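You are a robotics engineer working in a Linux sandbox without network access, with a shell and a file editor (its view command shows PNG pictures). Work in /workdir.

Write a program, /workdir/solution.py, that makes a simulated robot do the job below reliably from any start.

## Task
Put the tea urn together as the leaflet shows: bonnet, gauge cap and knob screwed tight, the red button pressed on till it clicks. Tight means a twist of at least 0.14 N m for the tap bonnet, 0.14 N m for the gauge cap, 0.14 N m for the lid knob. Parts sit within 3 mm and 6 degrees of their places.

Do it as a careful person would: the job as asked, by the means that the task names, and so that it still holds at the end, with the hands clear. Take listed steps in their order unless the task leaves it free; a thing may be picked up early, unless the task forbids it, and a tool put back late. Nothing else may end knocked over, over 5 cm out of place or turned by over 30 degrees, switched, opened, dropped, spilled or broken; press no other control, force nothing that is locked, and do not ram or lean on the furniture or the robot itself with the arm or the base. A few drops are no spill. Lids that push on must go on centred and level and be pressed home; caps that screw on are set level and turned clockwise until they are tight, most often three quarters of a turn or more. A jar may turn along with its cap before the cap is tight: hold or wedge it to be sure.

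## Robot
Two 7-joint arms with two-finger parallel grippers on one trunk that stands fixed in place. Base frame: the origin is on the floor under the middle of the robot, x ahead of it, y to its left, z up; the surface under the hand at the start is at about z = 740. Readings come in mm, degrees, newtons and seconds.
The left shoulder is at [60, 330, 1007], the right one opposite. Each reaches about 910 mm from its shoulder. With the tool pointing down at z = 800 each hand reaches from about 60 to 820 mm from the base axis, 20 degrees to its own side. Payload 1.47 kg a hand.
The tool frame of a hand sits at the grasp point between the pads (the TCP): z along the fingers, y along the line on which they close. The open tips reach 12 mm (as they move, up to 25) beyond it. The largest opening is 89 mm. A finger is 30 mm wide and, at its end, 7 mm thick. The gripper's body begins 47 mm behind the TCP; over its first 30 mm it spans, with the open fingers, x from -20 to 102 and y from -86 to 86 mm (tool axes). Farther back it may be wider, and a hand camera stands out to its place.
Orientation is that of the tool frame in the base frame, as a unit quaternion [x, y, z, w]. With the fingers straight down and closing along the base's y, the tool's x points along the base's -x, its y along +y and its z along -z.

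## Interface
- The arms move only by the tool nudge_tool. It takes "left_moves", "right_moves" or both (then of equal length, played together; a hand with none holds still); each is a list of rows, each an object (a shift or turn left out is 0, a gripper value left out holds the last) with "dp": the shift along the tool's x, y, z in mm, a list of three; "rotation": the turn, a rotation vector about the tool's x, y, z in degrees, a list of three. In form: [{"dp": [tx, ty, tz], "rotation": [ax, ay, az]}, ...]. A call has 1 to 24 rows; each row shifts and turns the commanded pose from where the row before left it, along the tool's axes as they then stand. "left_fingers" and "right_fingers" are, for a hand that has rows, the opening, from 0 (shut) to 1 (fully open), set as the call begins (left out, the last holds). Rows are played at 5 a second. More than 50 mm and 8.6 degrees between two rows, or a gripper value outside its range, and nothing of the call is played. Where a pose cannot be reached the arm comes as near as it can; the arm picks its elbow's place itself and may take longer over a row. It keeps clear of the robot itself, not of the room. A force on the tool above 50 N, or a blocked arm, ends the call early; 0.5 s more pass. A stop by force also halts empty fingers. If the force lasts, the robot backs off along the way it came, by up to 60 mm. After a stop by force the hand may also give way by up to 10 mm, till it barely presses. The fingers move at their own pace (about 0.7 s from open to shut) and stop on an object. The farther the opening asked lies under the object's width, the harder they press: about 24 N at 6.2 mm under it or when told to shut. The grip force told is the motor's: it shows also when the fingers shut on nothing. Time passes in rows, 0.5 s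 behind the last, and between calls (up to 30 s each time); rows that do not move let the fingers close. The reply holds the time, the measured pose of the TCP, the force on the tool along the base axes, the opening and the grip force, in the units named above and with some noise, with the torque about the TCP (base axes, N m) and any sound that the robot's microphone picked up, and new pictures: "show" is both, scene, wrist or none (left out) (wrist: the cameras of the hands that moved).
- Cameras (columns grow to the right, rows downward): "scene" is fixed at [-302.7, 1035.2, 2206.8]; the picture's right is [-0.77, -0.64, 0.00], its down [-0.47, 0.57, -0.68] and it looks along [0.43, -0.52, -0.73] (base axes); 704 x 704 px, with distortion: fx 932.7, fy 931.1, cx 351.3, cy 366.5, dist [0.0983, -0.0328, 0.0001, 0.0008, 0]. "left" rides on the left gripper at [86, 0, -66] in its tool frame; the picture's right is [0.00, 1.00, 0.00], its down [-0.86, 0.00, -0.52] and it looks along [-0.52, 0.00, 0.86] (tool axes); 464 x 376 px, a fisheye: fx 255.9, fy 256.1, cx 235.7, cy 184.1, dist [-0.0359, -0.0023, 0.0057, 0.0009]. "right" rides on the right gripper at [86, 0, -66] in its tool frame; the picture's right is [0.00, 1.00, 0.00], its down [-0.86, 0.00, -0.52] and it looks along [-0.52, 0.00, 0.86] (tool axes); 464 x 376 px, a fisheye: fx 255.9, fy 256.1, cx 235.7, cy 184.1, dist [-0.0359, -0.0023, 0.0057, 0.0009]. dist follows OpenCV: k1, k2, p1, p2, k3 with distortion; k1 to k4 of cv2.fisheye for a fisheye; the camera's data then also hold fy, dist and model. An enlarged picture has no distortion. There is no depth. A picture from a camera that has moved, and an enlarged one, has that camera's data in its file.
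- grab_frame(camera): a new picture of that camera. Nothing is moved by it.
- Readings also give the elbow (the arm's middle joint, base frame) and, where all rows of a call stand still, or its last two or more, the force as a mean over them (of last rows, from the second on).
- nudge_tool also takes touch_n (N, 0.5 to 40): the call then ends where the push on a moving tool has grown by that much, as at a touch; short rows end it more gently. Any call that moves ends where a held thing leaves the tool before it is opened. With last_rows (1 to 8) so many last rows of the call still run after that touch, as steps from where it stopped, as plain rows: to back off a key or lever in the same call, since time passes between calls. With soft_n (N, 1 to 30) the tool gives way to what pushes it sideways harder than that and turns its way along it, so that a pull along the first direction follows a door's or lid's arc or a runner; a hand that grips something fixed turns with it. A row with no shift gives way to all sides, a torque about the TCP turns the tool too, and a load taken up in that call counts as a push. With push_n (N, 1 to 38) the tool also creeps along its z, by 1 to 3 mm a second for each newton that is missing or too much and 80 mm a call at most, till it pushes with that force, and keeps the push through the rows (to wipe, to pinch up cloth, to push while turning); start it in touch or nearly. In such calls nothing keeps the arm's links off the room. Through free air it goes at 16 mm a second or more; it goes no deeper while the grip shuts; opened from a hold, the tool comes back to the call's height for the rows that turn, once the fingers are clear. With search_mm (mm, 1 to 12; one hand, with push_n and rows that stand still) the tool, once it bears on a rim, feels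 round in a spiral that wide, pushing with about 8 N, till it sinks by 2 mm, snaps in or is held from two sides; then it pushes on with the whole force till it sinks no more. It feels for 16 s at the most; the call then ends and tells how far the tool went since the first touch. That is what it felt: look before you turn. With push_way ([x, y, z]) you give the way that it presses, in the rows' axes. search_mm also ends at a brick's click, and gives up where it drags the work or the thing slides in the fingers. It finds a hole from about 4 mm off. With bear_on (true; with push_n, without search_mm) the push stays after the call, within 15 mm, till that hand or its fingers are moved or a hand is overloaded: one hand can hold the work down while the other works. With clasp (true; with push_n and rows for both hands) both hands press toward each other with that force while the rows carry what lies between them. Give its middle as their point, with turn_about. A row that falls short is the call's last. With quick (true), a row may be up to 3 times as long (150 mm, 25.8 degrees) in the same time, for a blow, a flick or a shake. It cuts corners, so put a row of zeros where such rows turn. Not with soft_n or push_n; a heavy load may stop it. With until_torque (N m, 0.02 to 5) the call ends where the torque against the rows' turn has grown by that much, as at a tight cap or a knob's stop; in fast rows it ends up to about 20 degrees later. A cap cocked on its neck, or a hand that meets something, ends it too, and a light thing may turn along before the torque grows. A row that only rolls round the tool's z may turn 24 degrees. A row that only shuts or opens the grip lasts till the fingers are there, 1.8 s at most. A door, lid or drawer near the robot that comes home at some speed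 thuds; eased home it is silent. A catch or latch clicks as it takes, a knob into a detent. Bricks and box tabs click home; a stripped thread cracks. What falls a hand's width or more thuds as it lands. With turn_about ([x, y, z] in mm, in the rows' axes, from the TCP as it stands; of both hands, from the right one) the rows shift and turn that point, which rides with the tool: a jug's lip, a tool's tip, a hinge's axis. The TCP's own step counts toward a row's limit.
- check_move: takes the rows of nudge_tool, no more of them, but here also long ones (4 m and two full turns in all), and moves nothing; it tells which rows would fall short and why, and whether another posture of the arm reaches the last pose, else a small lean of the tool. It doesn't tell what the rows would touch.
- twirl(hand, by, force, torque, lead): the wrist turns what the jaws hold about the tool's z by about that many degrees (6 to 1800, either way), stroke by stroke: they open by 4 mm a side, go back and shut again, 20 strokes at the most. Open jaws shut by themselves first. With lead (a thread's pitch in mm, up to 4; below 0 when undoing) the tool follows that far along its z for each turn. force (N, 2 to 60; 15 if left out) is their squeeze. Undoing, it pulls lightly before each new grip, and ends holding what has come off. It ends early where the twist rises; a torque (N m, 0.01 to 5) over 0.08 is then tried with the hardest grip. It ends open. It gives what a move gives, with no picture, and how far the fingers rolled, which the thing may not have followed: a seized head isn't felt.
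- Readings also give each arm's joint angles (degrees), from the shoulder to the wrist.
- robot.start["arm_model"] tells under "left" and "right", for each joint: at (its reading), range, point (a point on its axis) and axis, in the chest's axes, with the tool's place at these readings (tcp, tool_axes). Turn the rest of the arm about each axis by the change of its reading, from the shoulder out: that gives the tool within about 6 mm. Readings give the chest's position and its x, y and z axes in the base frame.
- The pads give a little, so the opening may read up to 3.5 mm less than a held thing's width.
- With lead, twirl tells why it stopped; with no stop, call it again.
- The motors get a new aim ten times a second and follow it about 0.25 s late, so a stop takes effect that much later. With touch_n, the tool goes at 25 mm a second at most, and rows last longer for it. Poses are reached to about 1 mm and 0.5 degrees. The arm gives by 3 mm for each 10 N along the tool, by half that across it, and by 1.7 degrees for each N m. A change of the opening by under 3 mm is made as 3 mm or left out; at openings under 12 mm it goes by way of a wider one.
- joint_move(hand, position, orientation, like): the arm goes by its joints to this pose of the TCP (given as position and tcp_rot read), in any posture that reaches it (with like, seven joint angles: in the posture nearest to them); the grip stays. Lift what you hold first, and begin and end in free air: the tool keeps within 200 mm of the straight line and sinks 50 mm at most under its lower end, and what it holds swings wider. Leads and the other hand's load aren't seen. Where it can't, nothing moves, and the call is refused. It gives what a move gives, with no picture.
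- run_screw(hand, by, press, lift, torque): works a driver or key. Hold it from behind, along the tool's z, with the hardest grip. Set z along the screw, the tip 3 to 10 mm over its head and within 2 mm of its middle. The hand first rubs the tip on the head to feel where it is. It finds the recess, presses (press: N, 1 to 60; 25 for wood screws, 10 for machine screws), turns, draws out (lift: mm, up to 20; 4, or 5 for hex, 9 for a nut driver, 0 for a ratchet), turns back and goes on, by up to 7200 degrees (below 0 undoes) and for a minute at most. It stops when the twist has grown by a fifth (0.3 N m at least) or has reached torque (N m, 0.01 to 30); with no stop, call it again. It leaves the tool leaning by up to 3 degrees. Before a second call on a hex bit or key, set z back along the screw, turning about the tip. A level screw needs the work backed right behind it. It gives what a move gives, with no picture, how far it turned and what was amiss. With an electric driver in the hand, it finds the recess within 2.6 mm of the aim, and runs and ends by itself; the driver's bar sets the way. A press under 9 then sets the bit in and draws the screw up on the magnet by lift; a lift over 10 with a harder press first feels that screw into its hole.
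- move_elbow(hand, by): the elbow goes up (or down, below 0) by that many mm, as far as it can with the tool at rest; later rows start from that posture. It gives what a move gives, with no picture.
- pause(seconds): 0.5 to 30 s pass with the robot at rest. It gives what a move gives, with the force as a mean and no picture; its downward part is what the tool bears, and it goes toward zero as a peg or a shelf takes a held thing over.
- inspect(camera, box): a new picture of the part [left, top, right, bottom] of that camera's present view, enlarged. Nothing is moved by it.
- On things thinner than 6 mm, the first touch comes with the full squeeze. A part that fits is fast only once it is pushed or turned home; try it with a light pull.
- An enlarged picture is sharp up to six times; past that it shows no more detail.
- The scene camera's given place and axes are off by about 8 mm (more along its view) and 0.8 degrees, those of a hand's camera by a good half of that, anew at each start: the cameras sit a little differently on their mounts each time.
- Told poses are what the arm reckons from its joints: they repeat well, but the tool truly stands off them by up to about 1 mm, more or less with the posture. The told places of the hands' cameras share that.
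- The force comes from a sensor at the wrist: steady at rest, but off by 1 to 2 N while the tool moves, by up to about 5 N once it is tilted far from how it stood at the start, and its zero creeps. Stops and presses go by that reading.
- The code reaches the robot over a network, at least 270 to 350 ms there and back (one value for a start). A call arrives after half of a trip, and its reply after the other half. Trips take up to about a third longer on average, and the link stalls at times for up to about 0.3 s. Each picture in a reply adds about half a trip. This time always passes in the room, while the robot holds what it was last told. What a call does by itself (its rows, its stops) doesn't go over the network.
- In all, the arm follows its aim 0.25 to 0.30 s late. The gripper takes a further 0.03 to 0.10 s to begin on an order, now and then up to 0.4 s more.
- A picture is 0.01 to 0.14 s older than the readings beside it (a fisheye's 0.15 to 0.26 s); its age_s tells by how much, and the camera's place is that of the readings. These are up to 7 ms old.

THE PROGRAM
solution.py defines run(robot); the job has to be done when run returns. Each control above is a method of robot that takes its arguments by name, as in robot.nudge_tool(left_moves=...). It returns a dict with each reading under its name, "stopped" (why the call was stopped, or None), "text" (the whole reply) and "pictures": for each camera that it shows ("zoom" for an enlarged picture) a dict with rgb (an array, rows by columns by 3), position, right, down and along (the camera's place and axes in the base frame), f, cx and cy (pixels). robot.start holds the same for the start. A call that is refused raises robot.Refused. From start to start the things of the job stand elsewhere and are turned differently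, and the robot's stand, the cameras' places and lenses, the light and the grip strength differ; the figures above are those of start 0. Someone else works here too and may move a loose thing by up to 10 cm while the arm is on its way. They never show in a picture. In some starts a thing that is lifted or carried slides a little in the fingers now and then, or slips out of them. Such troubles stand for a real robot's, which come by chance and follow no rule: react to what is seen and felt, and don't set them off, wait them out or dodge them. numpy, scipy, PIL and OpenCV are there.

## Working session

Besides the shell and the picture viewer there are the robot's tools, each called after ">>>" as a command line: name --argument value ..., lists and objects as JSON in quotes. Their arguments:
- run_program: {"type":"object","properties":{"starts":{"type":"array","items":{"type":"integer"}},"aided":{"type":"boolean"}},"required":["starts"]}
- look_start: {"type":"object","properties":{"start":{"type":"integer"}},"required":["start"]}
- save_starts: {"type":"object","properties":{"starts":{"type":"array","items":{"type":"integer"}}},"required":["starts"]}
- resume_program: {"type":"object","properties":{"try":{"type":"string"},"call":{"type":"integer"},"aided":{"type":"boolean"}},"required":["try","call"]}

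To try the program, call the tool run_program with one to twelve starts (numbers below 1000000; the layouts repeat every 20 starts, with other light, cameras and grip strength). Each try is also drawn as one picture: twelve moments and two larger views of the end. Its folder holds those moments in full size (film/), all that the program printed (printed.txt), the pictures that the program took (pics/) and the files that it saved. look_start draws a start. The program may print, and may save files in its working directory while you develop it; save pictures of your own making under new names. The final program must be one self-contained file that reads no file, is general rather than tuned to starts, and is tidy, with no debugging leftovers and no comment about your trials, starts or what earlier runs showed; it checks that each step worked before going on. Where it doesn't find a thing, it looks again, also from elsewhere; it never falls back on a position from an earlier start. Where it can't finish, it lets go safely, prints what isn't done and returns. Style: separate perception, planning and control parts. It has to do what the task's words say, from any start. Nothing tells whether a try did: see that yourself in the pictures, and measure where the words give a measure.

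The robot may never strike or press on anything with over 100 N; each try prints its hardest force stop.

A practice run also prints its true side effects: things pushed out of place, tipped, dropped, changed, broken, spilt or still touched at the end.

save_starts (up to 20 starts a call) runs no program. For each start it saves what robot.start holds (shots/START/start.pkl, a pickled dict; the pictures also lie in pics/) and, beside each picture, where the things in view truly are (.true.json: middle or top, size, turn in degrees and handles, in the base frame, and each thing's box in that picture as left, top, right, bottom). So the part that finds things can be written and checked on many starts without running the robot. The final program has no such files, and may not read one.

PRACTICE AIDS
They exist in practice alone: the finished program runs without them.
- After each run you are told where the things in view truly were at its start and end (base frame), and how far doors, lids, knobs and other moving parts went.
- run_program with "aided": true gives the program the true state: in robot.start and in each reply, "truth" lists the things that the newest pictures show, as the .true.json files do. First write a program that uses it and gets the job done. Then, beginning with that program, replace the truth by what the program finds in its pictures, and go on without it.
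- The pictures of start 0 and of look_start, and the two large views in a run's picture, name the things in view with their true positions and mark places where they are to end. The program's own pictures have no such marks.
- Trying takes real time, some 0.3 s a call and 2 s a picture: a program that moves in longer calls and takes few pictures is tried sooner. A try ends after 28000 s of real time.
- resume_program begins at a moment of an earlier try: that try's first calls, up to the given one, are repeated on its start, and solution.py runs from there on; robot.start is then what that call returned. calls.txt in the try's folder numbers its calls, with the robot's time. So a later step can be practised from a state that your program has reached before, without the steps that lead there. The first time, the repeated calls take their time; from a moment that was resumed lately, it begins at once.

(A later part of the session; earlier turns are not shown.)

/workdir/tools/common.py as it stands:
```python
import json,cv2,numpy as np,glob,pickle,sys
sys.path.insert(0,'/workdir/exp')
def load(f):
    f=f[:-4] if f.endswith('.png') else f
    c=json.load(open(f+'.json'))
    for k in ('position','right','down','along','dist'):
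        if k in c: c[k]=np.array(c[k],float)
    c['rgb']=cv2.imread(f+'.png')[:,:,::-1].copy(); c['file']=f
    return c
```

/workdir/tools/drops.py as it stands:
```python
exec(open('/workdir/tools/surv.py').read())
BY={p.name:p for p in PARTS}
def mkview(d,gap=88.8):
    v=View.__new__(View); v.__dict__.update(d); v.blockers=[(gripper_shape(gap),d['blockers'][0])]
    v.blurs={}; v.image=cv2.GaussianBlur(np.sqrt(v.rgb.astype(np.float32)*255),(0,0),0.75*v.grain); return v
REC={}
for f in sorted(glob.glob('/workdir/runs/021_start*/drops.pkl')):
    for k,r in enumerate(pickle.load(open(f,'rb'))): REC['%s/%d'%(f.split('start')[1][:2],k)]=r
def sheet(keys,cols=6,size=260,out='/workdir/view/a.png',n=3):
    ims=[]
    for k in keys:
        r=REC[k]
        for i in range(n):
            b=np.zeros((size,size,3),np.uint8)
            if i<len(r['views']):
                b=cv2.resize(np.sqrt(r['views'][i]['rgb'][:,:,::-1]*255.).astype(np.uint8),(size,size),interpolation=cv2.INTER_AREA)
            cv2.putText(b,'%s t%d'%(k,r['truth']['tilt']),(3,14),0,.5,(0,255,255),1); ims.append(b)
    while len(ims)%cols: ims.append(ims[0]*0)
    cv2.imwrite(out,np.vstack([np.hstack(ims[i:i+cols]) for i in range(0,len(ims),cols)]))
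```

```bash
cd /workdir; cat src/50_job.py; cat exp/f1.py; cat tools/dev.sh; cat exp/dev.py
```

```text
# ======================================================================================
# The job
# ======================================================================================

# Where a hand looks the table over from: how far ahead, how far to its own side, how high, and its yaw.
OVERVIEW = [(325, 205, 330, 0), (440, 120, 330, 90), (620, 120, 330, 90), (685, 300, 330, 180), (620, 520, 330, 270), (415, 520, 330, 270)]
STATIONS = {"left": np.array(OVERVIEW), "right": np.array([*OVERVIEW, (520, 0, 390, 0), (400, 0, 390, 0)])}
DETOURS = [(0, 0, 0, 0), (-35, -35, 0, 20), (-20, 45, 0, 35)]
# Where it looks at the urn from to learn how its camera sits: how far ahead of the urn, and its yaw.
AROUND_URN = [(-90, 0), (-20, 0), (0, 90), (0, 180)]
MOVES, FAILURES = 16, 7   # how often one part may be gone for, and how often that may go wrong


class Job:
    """Finds the urn and its parts, and fits one part after the other."""

    def __init__(self, robot):
        self.hands = {side: Hand(robot, side) for side in ("right", "left")}
        self.arms = {side: hand.arm for side, hand in self.hands.items()}
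        self.hand = self.hands["right"]
        bases = [(ARM_BASE, shift(*arm.shoulder[:2], TABLE)) for arm in self.arms.values()]
        self.room = Room([(PLATFORM, shift(z=TABLE)), *bases])
        self.calibrated = set()
        self.backdrop = None
        self.misses = []     # parts, each with a pose at which a close look didn't show it
        self.grip = None
        self.origin = None   # where the held part was taken from

    # Looking around

    def park(self, hand):
        hand.travel(self.room, shift(290, 520 * hand.arm.sign, 1110) @ attitude(90 * hand.arm.sign))

    def call_on(self, side):
        """The hand of this side, with the other one out of its way."""
        for hand in self.hands.values():
            if hand.side != side:
                self.park(hand)
        self.hand = self.hands[side]
        return self.hand

    def look_from(self, stations):
        """Views from these places and yaws, or from as near to them as the arm gets."""
        hand, views = self.hand, []
        for place, yaw in stations:
            pose = within_reach(hand.arm, shift(*place) @ attitude(yaw * hand.arm.sign))
            if pose is not None:
                hand.travel(self.room, pose, opening=FULL_OPENING)
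                hand.rest()
                views.append(hand.frame())
        return views

    def find_urn(self, overview):
        """Finds the urn and, from it, how the camera of the working hand sits."""
        room = self.room
        urn = find_rim(overview, (250, -350), (850, 350), 4.0) if room.urn is None else room.urn
        views = self.look_from((apply(urn, (ahead, ahead / 3, 345)), yaw) for ahead, yaw in AROUND_URN)
        mount, urn, support = calibrate(views, urn)
        log('cal', place_of(mount), rotation_of(mount), place_of(urn), yaw_of(urn), support)
        if support < 0.62:
            raise Trouble("the urn's edges don't show clearly")
        self.hand.mount, room.urn = mount, urn if room.urn is None else blend(room.urn, urn, 0.5)
        self.calibrated.add(self.hand.side)

    def survey(self, detour):
        """Looks the table over with both hands and notes where the parts stand whose place isn't known."""
        room, views = self.room, []
        for side in sorted(self.hands, key=lambda side: side != self.hand.side):
            hand = self.call_on(side)
            overview = self.look_from(((x, y * hand.arm.sign, TABLE + z), yaw) for x, y, z, yaw in STATIONS[side] + detour)
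            if side not in self.calibrated:
                self.find_urn(overview)
            for view in overview:
                view.pose = view.told @ hand.mount
                view.blockers += [thing for thing in room.fixed() if thing[0] is not HOLDER]
            views += overview
        chart = Chart(views, (100, -760), (940, 720), 1.5)
        wanted = [part for part in PARTS if part not in room.fitted and part not in room.loose]
        if GAUGE_TUBE in wanted:
            room.holder = None
        found = find_parts(chart, wanted, room.things(), self.misses)
        room.loose.update(found)
        if GAUGE_TUBE in found:
            room.holder = found[GAUGE_TUBE] @ shift(z=-GAUGE_TUBE.stands)
        room.clutter, room.brink = chart.unknown(room.things())
        if self.backdrop is None:
            self.backdrop = chart.backdrop(room.things())
        return chart

    def examine(self, part, place):
        """Looks at a place on the table from several sides. Tells whether the part lies there, and notes how."""
        room, size, views = self.room, part.shape.size, []
        looks = {side: plan_looks(arm, room, place, 85 + 0.8 * size) for side, arm in self.arms.items()}
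        side = max(looks, key=lambda side: (len(looks[side]), place[1] * self.arms[side].sign))
        for tool in looks[side]:
            self.call_on(side).travel(room, tool, opening=FULL_OPENING)
            self.hand.rest()
            views.append(self.hand.close_up(place + circle(0.7 * size + 25, 0)[:, :3]))
            views[-1].blockers += room.around(place)
        pose = find_lying(views, part, place) if views else None
        if pose is None:
            self.misses.append((part, shift(*place)))
        else:
            room.loose[part] = pose
        return pose is not None

    def search(self, part):
        """Finds a part that isn't where it was. What was taken for another part may turn out to be this one."""
        room = self.room
        for detour in DETOURS:
            chart = self.survey(detour)
            guesses = [place_of(room.loose.pop(part)) - part.stands * UP] if part in room.loose else []
            patches = chart.newcomers(self.backdrop, room.things())
            log('search', part.name, guesses, patches)
            if any(self.examine(part, place) for place in [*patches[:1], *guesses, *patches[1:3]]):
                room.clutter, room.brink = chart.unknown(room.things())
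                return
            if detour is not DETOURS[-1]:
                room.loose.clear()
        raise Impasse(f"the {part.name} is not to be seen on the table")

    def locate(self, part):
        """The part's pose by a close look, or None if it isn't where it was last seen."""
        expected, view = self.room.loose[part], self.hand.frame()
        view.blockers += self.room.around(place_of(expected), part)
        seen, support = refine([view], part.shape, expected, (3, 3, 0, 0, 0, 4 * part.oblong))
        confirmed = any(missed is part and norm(place_of(pose) - place_of(expected)) < 10 for missed, pose in self.misses)
        if support > (0.22 if confirmed else 0.35):
            return seen
        self.misses.append((part, expected))
        return None

    # Taking and setting down

    def approach(self, part, choice):
        """Brings a hand over the part. Gives the plan for it, with its grasp set right by a close look if it stands."""
        room = self.room
        for _ in range(3):
            plans = plan_part(self.arms, room, part)
            if not plans:
                del room.loose[part]
                raise Trouble(f"no hand can take the {part.name} where it is")
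            plan, expected = plans[choice % len(plans)], room.loose[part]
            log('plan', part.name, plan.side, 'pitch %.0f -> %.0f' % (180 - tilt_of(plan.grasp), 180 - tilt_of(plan.release)), 'yaw %.0f -> %.0f' % (wrap(yaw_of(plan.grasp) + 180), wrap(yaw_of(plan.release) + 180)), 'risk %.0f cost %.0f' % (plan.risk, plan.cost), 'tilt %.0f' % tilt_of(expected), 'final' if plan.final else ('to', place_of(plan.release @ inverse(plan.in_part)), round(tilt_of(plan.release @ inverse(plan.in_part)))))
            self.call_on(plan.side).travel(room, shift(z=start_height(part, expected)) @ plan.grasp, opening=plan.opening)
            seen = self.locate(part) if is_upright(expected) else expected
            if seen is None:
                del room.loose[part]
                raise Trouble(f"the {part.name} is not where it was seen")
            room.loose[part] = seen
            if mismatch(expected, seen) < 7:
                break
        return replace(plan, grasp=seen @ inverse(expected) @ plan.grasp)

    def pick(self, part, plan):
        hand, pose = self.hand, self.room.loose[part]
        if is_upright(pose):
            above = shift(z=part.height - part.floor + 10) @ plan.grasp
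            hand.probe(line(hand.aim, above, 5) + line(above, plan.grasp, 4), 4.0)
        else:
            del self.room.loose[part]
            hand.sink_to(plan.grasp, 4)
        if mismatch(hand.pose, plan.grasp) > 2.5:
            raise Trouble(f"the fingers didn't get down beside the {part.name}")
        hand.set_fingers(0)
        log('   gap', hand.gap, hand.squeeze, hand.force)
        held = inverse(hand.pose) @ plan.grasp @ inverse(plan.in_part)
        held[1, 3] = inverse(plan.in_part)[1, 3]
        self.grip = Grip(hand, part, held, plan.width)
        self.grip.make_sure()
        self.origin = self.grip.pose
        self.room.loose.pop(part, None)
        hand.rise_to(hand.aim[2, 3] + start_height(part, pose))

    def set_down(self, pose):
        """Lets the held part go at this pose, on the table or in its holder, and notes how it comes to rest."""
        grip, hand, part, room = self.grip, self.hand, self.grip.part, self.room
        stays_upright = is_upright(self.origin) and is_upright(pose)
        in_holder = stays_upright and room.holder is not None and norm((pose - room.holder)[:2, 3]) < 15
        above = shift(z=(look_height(part) if stays_upright else SIDE_RISE) + 40 * in_holder) @ grip.tool_for(pose)
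        hand.travel(room, above, grip.load)
        grip.make_sure()
        if in_holder:
            grip.pass_gate(yaw_of(pose), np.array([*pose[:2, 3], TABLE + HOLDER_TOP]), part.stands, part.stands - 6)
        else:
            hand.sink_to(shift(z=-3) @ grip.tool_for(pose), 11)
        rests = shift(*grip.pose[:2, 3], TABLE + part.stands * in_holder) @ turn(z=yaw_of(pose))
        middle = np.array([*apply(grip.pose, (0, 0, part.height / 2))[:2], TABLE])
        log('   set down', place_of(grip.pose), hand.stopped, hand.force)
        grip.let_go(3.5)
        grip.let_go(PLAY if stays_upright else SIDE_PLAY)
        self.grip = None
        hand.rise_to(above[2, 3])
        if stays_upright:
            room.loose[part] = rests
        else:
            self.examine(part, middle)

    # Fitting

    def line_up(self):
        """Looks at the held part and at its gates. Gives the points where the two will meet."""
        grip, hand, part, room = self.grip, self.hand, self.grip.part, self.room
        edges = [apply(room.urn @ shift(*gate.place), gate.shape.outline(500 * UP)[:, :3]) for gate in part.gates]
        view = hand.close_up(np.vstack([apply(grip.pose, part.skin), *edges]))
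        grip.make_sure()
        pose = find_in_hand(view, part, grip.pose, hand.pose)
        if pose is None:
            raise Trouble(f"the {part.name} doesn't sit in the fingers as it was taken")
        slid, grip.held = mismatch(grip.pose, pose), inverse(hand.pose) @ pose
        if slid > 9:
            raise Trouble(f"the {part.name} has slid in the fingers")
        view.blockers += [(part.shape, pose), (URN, room.urn)]
        view.blockers += [(other.shape, room.site(other)) for other in room.fitted if other.site != part.gates[0].place]
        points = []
        for gate in part.gates:
            expected = room.urn @ shift(*gate.place)
            seen, support = refine([view], gate.shape, expected, (2, 2, 0, 0, 0, 0))
            off = (support > 0.4) * place_of(seen - expected)
            points.append(apply(room.urn, (*part.site[:2], gate.level)) + off)
            if not any(gate.place):   # a feature of the urn itself, which may have slid a little
                room.urn = shift(*off / 2) @ room.urn
        return points

    def seat(self, hover, facing):
        """Brings the held part from where it hovers down onto its seat."""
        grip, hand, part = self.grip, self.hand, self.grip.part
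        hand.move(hover, 20)
        points = self.line_up()
        if part is DRIP_PAN:
            points[0] -= 8 * self.room.urn[:3, 0]
        hand.move(grip.tool_for(foot_pose(facing, points[0], part.over)), 15)
        hand.sounds.clear()
        if part is DRIP_GRID:
            grip.hinge_in(facing, points[0])
        else:
            grip.lower(facing, points)
        if grip.foot > part.rest + 3:
            grip.press(8)
        if abs(grip.foot - part.rest) > 3.5:
            raise Trouble(f"the {part.name} rests {grip.foot - part.rest:.0f} mm above its seat")
        if part.oblong:
            grip.slide_to(self.room.site(part))
        elif part.snaps:
            grip.snap_on()
        elif part.thread:
            Screwing(grip, self.room).run()

    def fit(self, plan):
        """Takes the held part to its site, makes it fast and looks whether it stays there."""
        grip, hand, part = self.grip, self.hand, self.grip.part
        hover, mishap = hover_pose(part, plan.release), None
        hand.travel(self.room, shift(*part.entry) @ hover, grip.load)
        try:
            self.seat(hover, yaw_of(plan.release @ inverse(plan.in_part)))
        except Trouble as trouble:
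            mishap = trouble
        stuck = mishap is not None and grip.holds and grip.is_fast()
        if mishap is None or stuck or not grip.holds:
            grip.let_go()
            self.grip = None
        hand.rise_to(hand.aim[2, 3] + part.over - grip.foot)
        if part.oblong:
            hand.move(shift(*part.entry) @ hover, 20)
        if stuck and part.fastens:
            raise Impasse(str(mishap))
        if self.grip is not None:
            raise mishap
        self.check(part, mishap)

    def look_at_site(self, part):
        """The pose of the part at its site, or None if it shows there neither from where the hand is nor from higher up."""
        hand, site = self.hand, self.room.site(part)
        for rise in 0, 25:
            hand.rise_to(hand.aim[2, 3] + rise)
            view = hand.close_up(apply(site, part.skin))
            view.blockers += self.room.fixed()
            seen, support = refine([view], part.shape, site, (1.5, 1.5, 3, 0, 0, 2 * part.oblong))
            log('CHECK', part.name, place_of(inverse(site) @ seen), '%.2f' % support)
            if support > 0.3:
                return seen
        return None

    def check(self, part, mishap):
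        """Counts the part as fitted if it shows in its place. One that has to be made fast can't have fallen into it."""
        seen = self.look_at_site(part)
        if seen is None:
            raise mishap or Trouble(f"the {part.name} doesn't show at its site")
        off = place_of(seen - self.room.site(part))
        if norm(off) > 5.5 or (mishap and part.fastens):
            if part.fastens and not mishap:
                raise Impasse(f"the {part.name} is fast {norm(off):.0f} mm from its place")
            self.room.loose[part] = seen
            raise mishap or Trouble(f"the {part.name} lies {norm(off):.0f} mm from its place")
        self.room.fitted.append(part)

    def recover(self):
        """Puts back what the hand still holds, or else opens it."""
        hand, grip = self.hand, self.grip
        if grip is not None and grip.holds:
            for pose in [self.origin, *free_spots(self.room, grip.part)[:3]]:
                try:
                    return self.set_down(pose)
                except Trouble as trouble:
                    print(f"{grip.part.name}: {trouble}")
                    if not grip.holds:
                        break
        if hand.squeeze > 8:
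            hand.set_fingers(hand.gap + 10)
        self.grip = None

    def work_on(self, part):
        failures = 0
        for _ in range(MOVES):
            try:
                if part not in self.room.loose:
                    self.search(part)
                plan = self.approach(part, failures // 2)
                self.pick(part, plan)
                if plan.final:
                    return self.fit(plan)
                self.set_down(plan.release @ inverse(plan.in_part))
            except Trouble as trouble:
                print(f"{part.name}: {trouble}")
                log('TROUBLE', part.name, trouble)
                self.recover()
                failures += 1
                if failures == FAILURES:
                    break
        raise Impasse(f"the {part.name} could not be fitted")

    def take_stock(self):
        """Finds the urn and the parts, from other places again if the first look doesn't do."""
        for hand in self.hands.values():
            hand.rise_to(TABLE + 390)
        for detour in DETOURS:
            try:
                return self.survey(detour)
            except Trouble as trouble:
                print(f"Looking around: {trouble}")
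        raise Impasse("the urn is not to be seen")

    def assemble(self):
        self.take_stock()
        for part in PARTS:
            self.work_on(part)

    def finish(self):
        for hand in self.hands.values():
            self.park(hand)


def run(robot):
    job = Job(robot)
    for stage in job.assemble, job.finish:
        try:
            stage()
        except (Trouble, Impasse) as reason:
            print(f"Stopped: {reason}.")
    left = [part.name for part in PARTS if part not in job.room.fitted]
    print(f"Not done: {', '.join(left)}." if left else "The urn is put together.")

def run(robot):
    if 'STATE' in globals(): job = restore(robot)
    else: TR[0] = Tracer(robot); job = Job(TR[0]); job.take_stock()
    try:
        for part in PARTS:
            if part not in job.room.fitted: job.work_on(part)
    except Exception as e:
        log(traceback.format_exc()); print('STOP', repr(e)[:100])
    try: job.finish()
    except Exception: log(traceback.format_exc())
    snapshot(job, 'end'); print('fitted', len(job.room.fitted))
#!/bin/bash
# dev.sh main.py [state.b64]
cd /workdir; cat src/[0-9]*.py exp/dev.py > solution.py
[ -n "$2" ] && echo "STATE='$(cat $2)'" >> solution.py
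cat $1 >> solution.py; python3 -m py_compile solution.py; date


# ---------------- development wrapper (never part of the final file) ----------------
import pickle, base64, time, os, traceback
np.set_printoptions(precision=2, suppress=True, linewidth=170)
LOG = open('log.txt', 'w')
def log(*a): print(*a, file=LOG, flush=True)
class Tracer:
    def __init__(s, robot, start=None, n=0):
        s.robot, s.Refused, s.n, s.truth = robot, robot.Refused, n, {}
        s.start = dict(robot.start)
        if start:
            for k in ('arm_model', 'pictures'): s.start[k] = start[k]
            s.first = start
        else: s.first = robot.start
        s.note(robot.start)
    def note(s, r):
        t = r.get('truth') or []
        for x in (t['things'] if isinstance(t, dict) else t): s.truth[x['name']] = dict(x, n=s.n)
    def __getattr__(s, name):
        def f(**k):
            s.n += 1
            try: r = getattr(s.robot, name)(**k)
            except s.robot.Refused as e:
                log('#%d' % s.n, name, 'REFUSED', e); raise
            s.note(r); s.clock = r.get('clock', getattr(s, 'clock', 0))
            side = k.get('hand') or k.get('camera') or ('left' if 'left_moves' in k else 'right' if 'right_moves' in k else getattr(s, 'side', 'left'))
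            s.side = side if side != 'scene' else s.side
            if name in ('inspect', 'grab_frame', 'check_move'): log('#%d' % s.n, name, side, r['text'][:300] if name == 'check_move' else '')
            else:
                g = lambda q: np.array(r[side + '_' + q])
                o = {a: (np.round(b, 2).tolist() if not isinstance(b, (str, bool)) else b) for a, b in k.items() if not a.endswith('_moves') and a not in ('position', 'orientation', 'like', 'hand')}
                snd = [x for x in r['text'].replace('\n', ' ').split('. ') if any(w in x.lower() for w in ('sound', 'click', 'thud', 'crack', 'microphone', 'felt', 'short'))]
                R = Rotation.from_quat(g('tcp_rot')).as_matrix()
                log('#%d %.0fs' % (s.n, r['clock']), name[:5], side[0], len(k.get(side + '_moves', [])), o or '', 'p', g('position'), 'yaw %.1f' % wrap(yaw_of(R) + 180), 'f', g('contact_force'), 'm', g('moment'), 'gap', g('finger_gap'), g('finger_force'), ('STOP ' + str(r['stopped'])[8:].replace('the commanded pose now lies on the row', '').replace('the force on the tool changed by as much as was asked', 'touch')[:90]) if r['stopped'] else '')
                odd = [x for x in r['text'].split('\n') if not x.startswith(('left', 'right', 'chest', 'clock', 'stopped'))]
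                if odd: log('    TEXT', odd)
            return r
        return f
TR = [None]
def draw(view, shape, pose, tag):
    k = 1.5; im = cv2.resize(np.sqrt(view.rgb[:, :, ::-1] * 255.).astype(np.uint8), None, fx=k, fy=k)
    for u in view.project(apply(pose, view.edge_points(shape, pose)[:, :3])): cv2.circle(im, tuple((((u + .5) * k - .5) * 16).astype(int)), 14, (0, 0, 255), -1, 16, 4)
    cv2.imwrite('fit_%03d_%s.jpg' % (TR[0].n, tag), im)
_refine = refine; _count = [0]
def refine(views, shape, pose, spread, *a, **k):
    out, sup = _refine(views, shape, pose, spread, *a, **k); d = inverse(pose) @ out; _count[0] += 1
    log('   fit', _count[0], 'at', place_of(out), 'd', place_of(d), rotation_of(d), 'sup %.2f' % sup)
    if len(views) <= 2:
        draw(views[0], shape, out, str(_count[0]))
        pickle.dump(([dict(v.__dict__, image=None, rgb=None, blockers=[p for _, p in v.blockers]) for v in views], pose, out, spread), open('fit_%03d_%d.pkl' % (TR[0].n, _count[0]), 'wb'))
    return out, sup
def snapshot(job, tag):
    named = lambda d: {p.name: v for p, v in d.items()}
    first = {'arm_model': TR[0].first['arm_model'], 'pictures': {k: dict(v, rgb=np.zeros((376, 464, 3), np.uint8)) for k, v in TR[0].first['pictures'].items() if k != 'scene'}}
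    g = lambda q: q and (q.gaps[::6, ::6].clip(-120, 120).astype(np.int8), q.corner, 6 * q.step)
    st = dict(n=TR[0].n, start=first, urn=job.room.urn, loose=named(job.room.loose), fitted=[p.name for p in job.room.fitted], truth=TR[0].truth, side=job.hand.side,
              hands={k: (h.mount, h.camera) for k, h in job.hands.items()}, holder=job.room.holder, backdrop=None if job.backdrop is None else (job.backdrop * 20).round().astype(np.int8), clutter=g(job.room.clutter), brink=g(job.room.brink))
    import zlib; open('state_%03d_%s.b64' % (TR[0].n, tag.replace(' ', '_')), 'wb').write(base64.b64encode(zlib.compress(pickle.dumps(st))))
    log('=== state', TR[0].n, tag, 'cpu %.0f' % time.process_time())
def restore(robot):
    import zlib; st = pickle.loads(zlib.decompress(base64.b64decode(STATE)))
    TR[0] = Tracer(robot, st['start'], st['n']); TR[0].truth = {**st['truth'], **TR[0].truth}
    job = Job(TR[0]); by = {p.name: p for p in PARTS}; room = job.room
    room.urn = st['urn']; room.loose = {by[k]: v for k, v in st['loose'].items()}; room.fitted = [by[k] for k in st['fitted']]
    room.clutter, room.brink = (st[k] and Ground(st[k][0].astype(float), *st[k][1:]) for k in ('clutter', 'brink')); room.holder = st['holder']; job.backdrop = None if st.get('backdrop') is None else st['backdrop'].astype(np.float32) / 20
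    job.calibrated = set(job.hands) if room.urn is not None else set(); job.hand = job.hands[st['side']]
    for k, h in job.hands.items(): h.mount, h.camera = st['hands'][k]
    return job
CUR = [None]
def tlog(tag, part):
    t = TR[0].truth.get(part.name)
    if t: log('   TRUTH', tag, part.name, t['centre'], 'z', t.get('foot_top_z'), 'tilt', t.get('tilt'), 'yaw', t.get('yaw'), 'age', TR[0].n - t['n'])
def wrap_method(cls, name, before=None, after=None):
    old = getattr(cls, name)
    def new(self, *a, **k):
        if before: before(self, *a, **k)
        try: return old(self, *a, **k)
        finally:
            if after: after(self, *a, **k)
    setattr(cls, name, new)
def _begin(job, part):
    CUR[0] = part
    if job.room.urn is not None: snapshot(job, part.name)
wrap_method(Job, 'work_on', before=_begin)
wrap_method(Job, 'survey', after=lambda job, d: snapshot(job, 'surveyed'))
wrap_method(Job, 'examine', after=lambda job, part, place: tlog('examined', part))
wrap_method(Job, 'locate', after=lambda job, part: tlog('look', part))
wrap_method(Job, 'check', after=lambda job, part, m: tlog('end', part))
wrap_method(Job, 'line_up', after=lambda job: (tlog('hover', CUR[0]), log('   held', apply(job.grip.pose, (0, 0, CUR[0].height / 2)), 'tilt %.1f' % tilt_of(job.grip.pose))))
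def true_pose(part):
    t = TR[0].truth[part.name]; return shift(*t['centre'][:2], 740 + part.stands) @ turn(z=t['yaw'] + 90)
def peek(job, point, half=60, tag=''):
    c = TR[0].first['pictures'].get('scene') or SCENE
    if c is None: return
    X = np.array([(np.array(point) - c['position']) @ np.array(c[k]) for k in ('right', 'down', 'along')]); u = X[:2] / X[2]; u = u * (1 + c['dist'][0] * (u @ u)) * c['f'] + [c['cx'], c['cy']]
    h = half * c['f'] / X[2]; u = np.clip(u, h, 704 - h)
    TR[0].inspect(camera='scene', box=[float(a) for a in (*(u - h), *(u + h))])

SCENE = None
```

```bash
cd /workdir; ps aux | grep t_lying | head; cat tools/t_lying.py; cat tools/t_right.py; cat exp/d2.py
```

```text
agent      799  0.0  0.0   4320  2628 ?        S    19:21   0:00 grep t_lying
exec(open('/workdir/tools/drops.py').read())
import multiprocessing as mp, os
cv2.setNumThreads(1)
OFF=float(os.environ.get('OFF',.75))
def job(k):
    r=REC[k]; part=BY[r['name']]; V=[mkview(v) for v in r['views']]; t=r['truth']
    rng=np.random.default_rng(len(k)+int(k[:2])+int(k[3:])*7); a=rng.uniform(0,6.28); p=np.array([*t['centre'][:2],740.])+OFF*(10+.15*part.shape.size)*np.array([np.cos(a),np.sin(a),0])
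    L=[]; globals()['log']=lambda *a:L.append(a)
    t0=time.time(); pose=find_lying(V,part,p); f=[a for a in L if 'found' in a[0]][-1]; c=f[2]; tilt=float(f[3].split()[1]); sup=float(f[3].split()[-1])
    bad=abs(tilt-t['tilt'])>6 and not (part is GAUGE_TUBE and abs(180-tilt-t['tilt'])<6) or norm(c-t['centre'])>2.5
    return k,pose,sup,'%s %s n%d true t%d z%d | %s d %s %.1fs'%(k,part.name,len(V),t['tilt'],t['centre'][2],f[3],np.round(c-t['centre'],1),time.time()-t0),bad
if __name__=='__main__':
    keys=[k for k,r in REC.items() if r['views'] and len(BY[r['name']].tilts)>1 and (len(sys.argv)<2 or any(a in r['name'] or a==k for a in sys.argv[1:]))]
    keys.sort(key=lambda k:REC[k]['name'])
    R=mp.Pool(2).map(job,keys,1)
    if len(sys.argv)<2: pickle.dump(R,open('/tmp/lying.pkl','wb'))
    for k,pose,sup,s,bad in R:
        if bad or pose is None or len(keys)<15: print('BAD' if bad else 'ok ',s)
    for n in sorted({REC[k]['name'] for k in keys}): print(n,sorted(round(x[2],2) for x in R if REC[x[0]]['name']==n and not x[4]))
exec(open('/workdir/tools/drops.py').read())
import multiprocessing as mp
cv2.setNumThreads(1)
R={k:p for k,p,*_ in pickle.load(open('/tmp/lying.pkl','rb'))}
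def mkroom(s):
    st=state(f'/workdir/runs/021_start{s}'); start=pickle.load(open(f'/workdir/shots/{int(s)%20}/start.pkl','rb'))
    arms={k:Arm(start,k) for k in ('right','left')}
    room=Room([(PLATFORM,shift(z=TABLE))]+[(ARM_BASE,shift(*a.shoulder[:2],TABLE)) for a in arms.values()],st['urn'],st['holder'],{BY[k]:v for k,v in st['loose'].items()})
    room.clutter,room.brink=(Ground(st[k][0].astype(float),*st[k][1:]) for k in ('clutter','brink')); return arms,room
def job(k):
    part=BY[REC[k]['name']]; arms,room=mkroom(k[:2]); pose=R[k]; out='%s %s at %s'%(k,part.name,place_of(pose)[:2].round())
    for p in PARTS[:PARTS.index(part)]:
        room.loose.pop(p,None); room.fitted.append(p)
    for p in list(room.loose):
        if p is not part and p.shape.distance(apply(inverse(room.loose[p]),apply(pose,part.skin))).min()<0: del room.loose[p]
    for n in range(5):
        room.loose[part]=pose; t0=time.time(); plans=plan_part(arms,room,part)
        if not plans: return out+' NO PLAN t%.0f %.0fs'%(tilt_of(pose),time.time()-t0)
        p=plans[0]; end=p.release@inverse(p.in_part); lean=lambda t:math.copysign(180-tilt_of(t),-t[2,0])
        off=place_of(inverse(p.in_part)@shift(z=part.waist)); fall=apply(end,part.skin)[:,2].min()-TABLE
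        if p.final: return out+(' | fit' if is_upright(pose) else ' | FIT %s %.0f>%.0f %.0fs'%(p.side[0],lean(p.grasp),lean(p.release),time.time()-t0))
        out+=' | t%.0f>%.0f %s %.0f>%.0f u%.0f d%.0f f%.0f c%.0f %.0fs'%(tilt_of(pose),tilt_of(end),p.side[0],lean(p.grasp),lean(p.release),off[0],tip_reach(p.width)-off[2],fall,p.cost,time.time()-t0)
        pose=shift(z=-fall)@end if tilt_of(end)>45 else shift(*end[:2,3],TABLE)@turn(z=yaw_of(end))
    return out
if __name__=='__main__':
    keys=[k for k in R if R[k] is not None and not is_upright(R[k]) and (len(sys.argv)<2 or any(a in REC[k]['name'] or a==k for a in sys.argv[1:]))]
    for s in mp.Pool(2).imap(job,keys): print(s,flush=True)

LIMIT = 1000
def let_fall(job, part, h):
    plan = job.approach(part, 0); job.pick(part, plan); hand, room = job.hand, job.room
    way = way_up(hand.arm, room, hand.aim, hand.body(job.grip.load))
    if len(way) == 2: hand.rise_to(min(way[1][2, 3], hand.aim[2, 3] + h - job.grip.foot))
    else:
        for pose in way[1:]: hand.move(pose)
    h = job.grip.foot; inward = unit((np.array([480, 300 * hand.arm.sign, 0]) - place_of(hand.aim)) * (1, 1, 0))
    d = 50 * inward if h > 270 else 40 * UP
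    try: hand.play([shift(*(k * d / 2)) @ hand.aim for k in (1, 2)], part.width + 3.5)
    except Trouble: pass
    job.grip = None; hand.set_fingers(FULL_OPENING); hand.rest(3); hand.frame()
    if 'MOCK_DROP' in globals(): MOCK_DROP(part)
    t = TR[0].truth[part.name]; log('DROPPED', part.name, 'h %.0f' % h, t['centre'], 'tilt', t['tilt'], 'age', TR[0].n - t['n']); return t
def run(robot):
    TR[0] = Tracer(robot); job = Job(TR[0]); room = job.room
    rng = np.random.default_rng(int(abs(np.array(robot.start['left_position'])).sum() * 10 + abs(np.array(robot.start['right_position'])).sum() * 1000))
    job.take_stock(); parts = [p for p in PARTS if len(p.tilts) > 1]; first = True; out = []
    weights = np.array([3, 3, 3, 3, 1, 1, 4, 1, 3, 1.])
    for i in rng.choice(10, 10, False, weights / weights.sum()):
        part = parts[i]; CUR[0] = part
        if TR[0].clock > LIMIT: break
        if part not in room.loose: continue
        snapshot(job, part.name); notes = []
        try:
            for h in 130, 220:
                t = let_fall(job, part, h)
                if t['centre'][2] < 735: raise Impasse('floor')
                if t['tilt'] > 15 and first: first = False; job.search(part)
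                elif not job.examine(part, np.array([*(t['centre'][:2] + rng.uniform(-5, 5, 2)), TABLE])): notes.append('unseen'); job.search(part)
                if t['tilt'] > 15: break
            for k in range(6):
                try:
                    if part not in room.loose: notes.append('search'); job.search(part)
                    notes.append('t%.0f' % tilt_of(room.loose[part]))
                    if is_upright(room.loose[part]) and (not part.stands): break
                    plan = job.approach(part, 0); job.pick(part, plan)
                    if plan.final: job.fit(plan); notes.append('fitted'); break
                    job.set_down(plan.release @ inverse(plan.in_part))
                except Trouble as e:
                    log('TROUBLE', part.name, e); notes.append('(%s)' % str(e)[:30]); job.recover()
        except Exception as e:
            log(traceback.format_exc()); notes.append('FAIL ' + str(e)[:30])
            try: job.recover()
            except Exception: pass
        log('RESULT', part.name, *notes); out.append(part.name.split()[-1] + ' ' + ' '.join(notes))
    job.finish(); snapshot(job, 'end'); print('; '.join(out))
```

```bash
cd /workdir; cat tools/mock.py; cat tools/sub.py; cat tools/drops.py; ls runs | tail -30
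```

```text
"""dry run of solution.py with a kinematic fake robot and stubbed perception: mock.py START..."""
import sys,os,time; sys.path.insert(0,'/workdir/tools')
from common import *
from scipy.spatial.transform import Rotation as Ro
def main(S):
    os.makedirs(f'/tmp/mock{S}',exist_ok=True); os.chdir(f'/tmp/mock{S}')
    for f in glob.glob('*'): os.remove(f)
    G={'__name__':'sol'}; exec(compile(open('/workdir/solution.py').read(),'/workdir/solution.py','exec'),G)
    shift,turn,Block,Ground,place_of=[G[k] for k in 'shift turn Block Ground place_of'.split()]
    T={}
    for c in ('scene','left','right'):
        for t in json.load(open(f'/workdir/shots/{S}/pics/000_{c}.true.json'))['things']: T[t['name']]=t
    urn=shift(*(np.array(T['tea urn']['centre'][:2])+[50,18]),740)
    X,Y=np.meshgrid(np.arange(100,1000,5.),np.arange(-800,800,5.)); P=np.dstack([X,Y,0*X+745])-place_of(urn)*(1,1,0)
    class Chart:
        def __init__(s,*a): pass
        def backdrop(s,things): return np.zeros((4,4))
        def newcomers(s,*a): return []
        def unknown(s,things): return (Ground(np.minimum(Block((195,400),(58,525),(0,1e4)).distance(P),Block((-150,250),(-1000,-560),(0,1e4)).distance(P)),(100,-800),5.),Ground(-Block((-265,420),(-1200,560),(-1e4,1e4)).distance(P),(100,-800),5.))
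    spare=iter([(330,-80),(330,80),(330,160)]); L={}
    for p in G['PARTS']:
        t=T.get(p.name); L[p]=shift(*t['centre'][:2],740+p.stands)@turn(z=t['yaw']+90) if t else shift(urn[0,3]+next(spare)[1]/4,urn[1,3]+150*(-1 if p.name[:2] in('ga','li','ur','se') else 1),740+p.stands)
    G.update(Chart=Chart,find_rim=lambda *a:urn,calibrate=lambda v,u:(np.eye(4),urn,.9),find_parts=lambda c,parts,*a:{p:L[p] for p in parts},refine=lambda v,sh,pose,*a,**k:(pose,.9))
    jobs=[]; init=G['Job'].__init__
    def new(s,*a): jobs.append(s); init(s,*a)
    G['Job'].__init__=new
    cur=[None]; wo=G['Job'].work_on
    def work(s,part): cur[0]=part; R.turned=0; return wo(s,part)
    ap=G["Job"].approach
    def appr(s,part,*a): cur[0]=part; return ap(s,part,*a)
    G["Job"].approach=appr
    WID=[0]; pk=G['Job'].pick
    def pick(s,part,plan): WID[0]=plan.width; return pk(s,part,plan)
    G['Job'].pick=pick
    sd=G['Job'].set_down
    def setd(s,pose):
        p=s.grip.part; t=G['tilt_of'](pose); L[p]=shift(*pose[:2,3],740)@turn(z=G['yaw_of'](pose)) if t<45 else shift(z=740-G['apply'](pose,p.skin)[:,2].min())@pose
        TR=G['TR'][0]; c=G['apply'](L[p],(0,0,p.height/2)); T[p.name]=dict(name=p.name,centre=list(c),tilt=t,yaw=0); return sd(s,pose)
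    G['Job'].set_down=setd
    def dropped(p):
        rng=np.random.default_rng(S); L[p]=shift(*L[p][:2,3],740)@turn(z=rng.uniform(0,360))@p.lying(p.tilts[1 if p.stands else rng.integers(1,len(p.tilts))]); G['TR'][0].truth[p.name]=dict(name=p.name,centre=list(G['apply'](L[p],(0,0,p.height/2))),tilt=90,yaw=0,n=0)
    G.update(find_lying=lambda v,p,pt:L[p],MOCK_DROP=dropped)
    G['Job'].work_on=work
    class Robot:
        class Refused(Exception): pass
        def __init__(s):
            s.start=pickle.load(open(f'/workdir/shots/{S}/start.pkl','rb'))
            s.start['truth']=list(T.values()); s.r=dict(s.start); s.P={}; s.C={}; s.t=0; s.n=0; s.turned=0
            s.arms={k:G['Arm'](s.start,k) for k in ('left','right')}
            for k in ('left','right'):
                P=shift(*s.r[k+'_position']); P[:3,:3]=Ro.from_quat(s.r[k+'_tcp_rot']).as_matrix(); s.P[k]=P
                s.C[k]=np.linalg.inv(P)@G['View'](s.start['pictures'][k],s.start['pictures'][k]['position'],np.eye(4)).told
        def reply(s,**k):
            s.n+=1
            for h,P in s.P.items(): s.r[h+'_position']=P[:3,3].round(1); s.r[h+'_tcp_rot']=Ro.from_matrix(P[:3,:3]).as_quat().round(3)
            return {**s.r,'clock':s.t,**k}
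        def nudge_tool(s,**k):
            part=cur[0]; grip=jobs[0].grip; out={}
            for h in s.P:
                rows=k.get(h+'_moves',[]); assert len(rows)<=24
                if h+'_fingers' in k: s.r[h+'_finger_gap']=k[h+'_fingers']*88.8 or WID[0]; s.r[h+'_finger_force']=0 if k[h+'_fingers'] else 28
                for r in rows:
                    q=3 if k.get("quick") else 1; assert np.linalg.norm(r["dp"])<=50*q and np.linalg.norm(r["rotation"])<=8.6*q,r
                    N=s.P[h]@G['nudge']([*r['dp'],*r['rotation']]); s.t+=.2
                    if grip and s.r[h+'_finger_force']:
                        q=N@grip.held; at=np.linalg.norm((q-jobs[0].room.site(part))[:2,3])<12
                        if at and part.thread: s.turned+=np.linalg.norm(r['rotation'])
                        floor=740+(part.rest-min(part.thread,max(0,s.turned-30)*part.lead/360)-part.drop if at else part.stands if G['is_upright'](q) and part.stands else -30)
                        if at and part.oblong and q[2,3]<floor+3 and q[0,3]>jobs[0].room.site(part)[0,3]+1:
                            s.P[h]=shift(x=jobs[0].room.site(part)[0,3]+1-q[0,3])@N; return s.reply(stopped='touch',text='')
                        if q[2,3]<floor:
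                            N=shift(z=floor-q[2,3])@N
                            if 'touch_n' in k: s.P[h]=N; return s.reply(stopped='touch',text='heard: snap' if k['touch_n']>10 else '')
                    s.P[h]=N
                if rows and s.arms[h].solve(s.P[h],0.) is None: print('UNREACHABLE',h,s.P[h][:3,3],part and part.name)
                if rows: s.r[h+'_moment']=[0,0,0.3*(s.r[h+'_finger_force']>0 and bool(part and part.thread) and s.turned>30+360*part.thread/part.lead)]
            s.t+=.9; return s.reply()
        def joint_move(s,hand,position,orientation,like):
            s.P[hand]=shift(*position); s.P[hand][:3,:3]=Ro.from_quat(orientation).as_matrix(); s.t+=4; return s.reply()
        def pause(s,seconds): return s.reply()
        def pic(s,c):
            if c=='scene': return s.start['pictures'][c]
            C=s.P[c]@s.C[c]; return dict(s.start['pictures'][c],rgb=np.full((376,464,3),90,np.uint8),position=C[:3,3],right=C[:3,0],down=C[:3,1],along=C[:3,2])
        def grab_frame(s,camera): return s.reply(pictures={camera:s.pic(camera)})
        def inspect(s,camera,box): return s.reply(pictures={'zoom':s.pic(camera)})
    R=Robot(); t0=time.process_time(); G['run'](R); print('mock',S,'done %.0f s, %d calls, cpu %.0f'%(R.t,R.n,time.process_time()-t0),flush=True)
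for S in sys.argv[1:]: main(int(S))
def sub(f,a,b):
    import glob
    f=glob.glob(f'/workdir/src/{f}*')[0] if not f.startswith('/') else f
    s=open(f).read(); assert s.count(a)==1,(f,a,s.count(a)); open(f,'w').write(s.replace(a,b))
def cut(f,a,b,new):
    """replace from marker a up to (not including) marker b"""
    import glob
    f=glob.glob(f'/workdir/src/{f}*')[0] if not f.startswith('/') else f
    s=open(f).read(); assert s.count(a)==1,(f,a,s.count(a)); i=s.index(a); j=len(s) if b is None else s.index(b,i+1); open(f,'w').write(s[:i]+new+s[j:])
exec(open('/workdir/tools/surv.py').read())
BY={p.name:p for p in PARTS}
def mkview(d,gap=88.8):
    v=View.__new__(View); v.__dict__.update(d); v.blockers=[(gripper_shape(gap),d['blockers'][0])]
    v.blurs={}; v.image=cv2.GaussianBlur(np.sqrt(v.rgb.astype(np.float32)*255),(0,0),0.75*v.grain); return v
REC={}
for f in sorted(glob.glob('/workdir/runs/021_start*/drops.pkl')):
    for k,r in enumerate(pickle.load(open(f,'rb'))): REC['%s/%d'%(f.split('start')[1][:2],k)]=r
def sheet(keys,cols=6,size=260,out='/workdir/view/a.png',n=3):
    ims=[]
    for k in keys:
        r=REC[k]
        for i in range(n):
            b=np.zeros((size,size,3),np.uint8)
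            if i<len(r['views']):
                b=cv2.resize(np.sqrt(r['views'][i]['rgb'][:,:,::-1]*255.).astype(np.uint8),(size,size),interpolation=cv2.INTER_AREA)
            cv2.putText(b,'%s t%d'%(k,r['truth']['tilt']),(3,14),0,.5,(0,255,255),1); ims.append(b)
    while len(ims)%cols: ims.append(ims[0]*0)
    cv2.imwrite(out,np.vstack([np.hstack(ims[i:i+cols]) for i in range(0,len(ims),cols)]))
020_start34
020_start35
020_start36
020_start37
020_start38
020_start39
021_start20
021_start21
021_start22
021_start23
021_start24
021_start25
021_start26
021_start27
021_start28
021_start29
021_start30
021_start31
022_start28
022_start29
022_start30
022_start31
022_start32
022_start33
022_start34
022_start35
022_start36
022_start37
022_start38
022_start39
```

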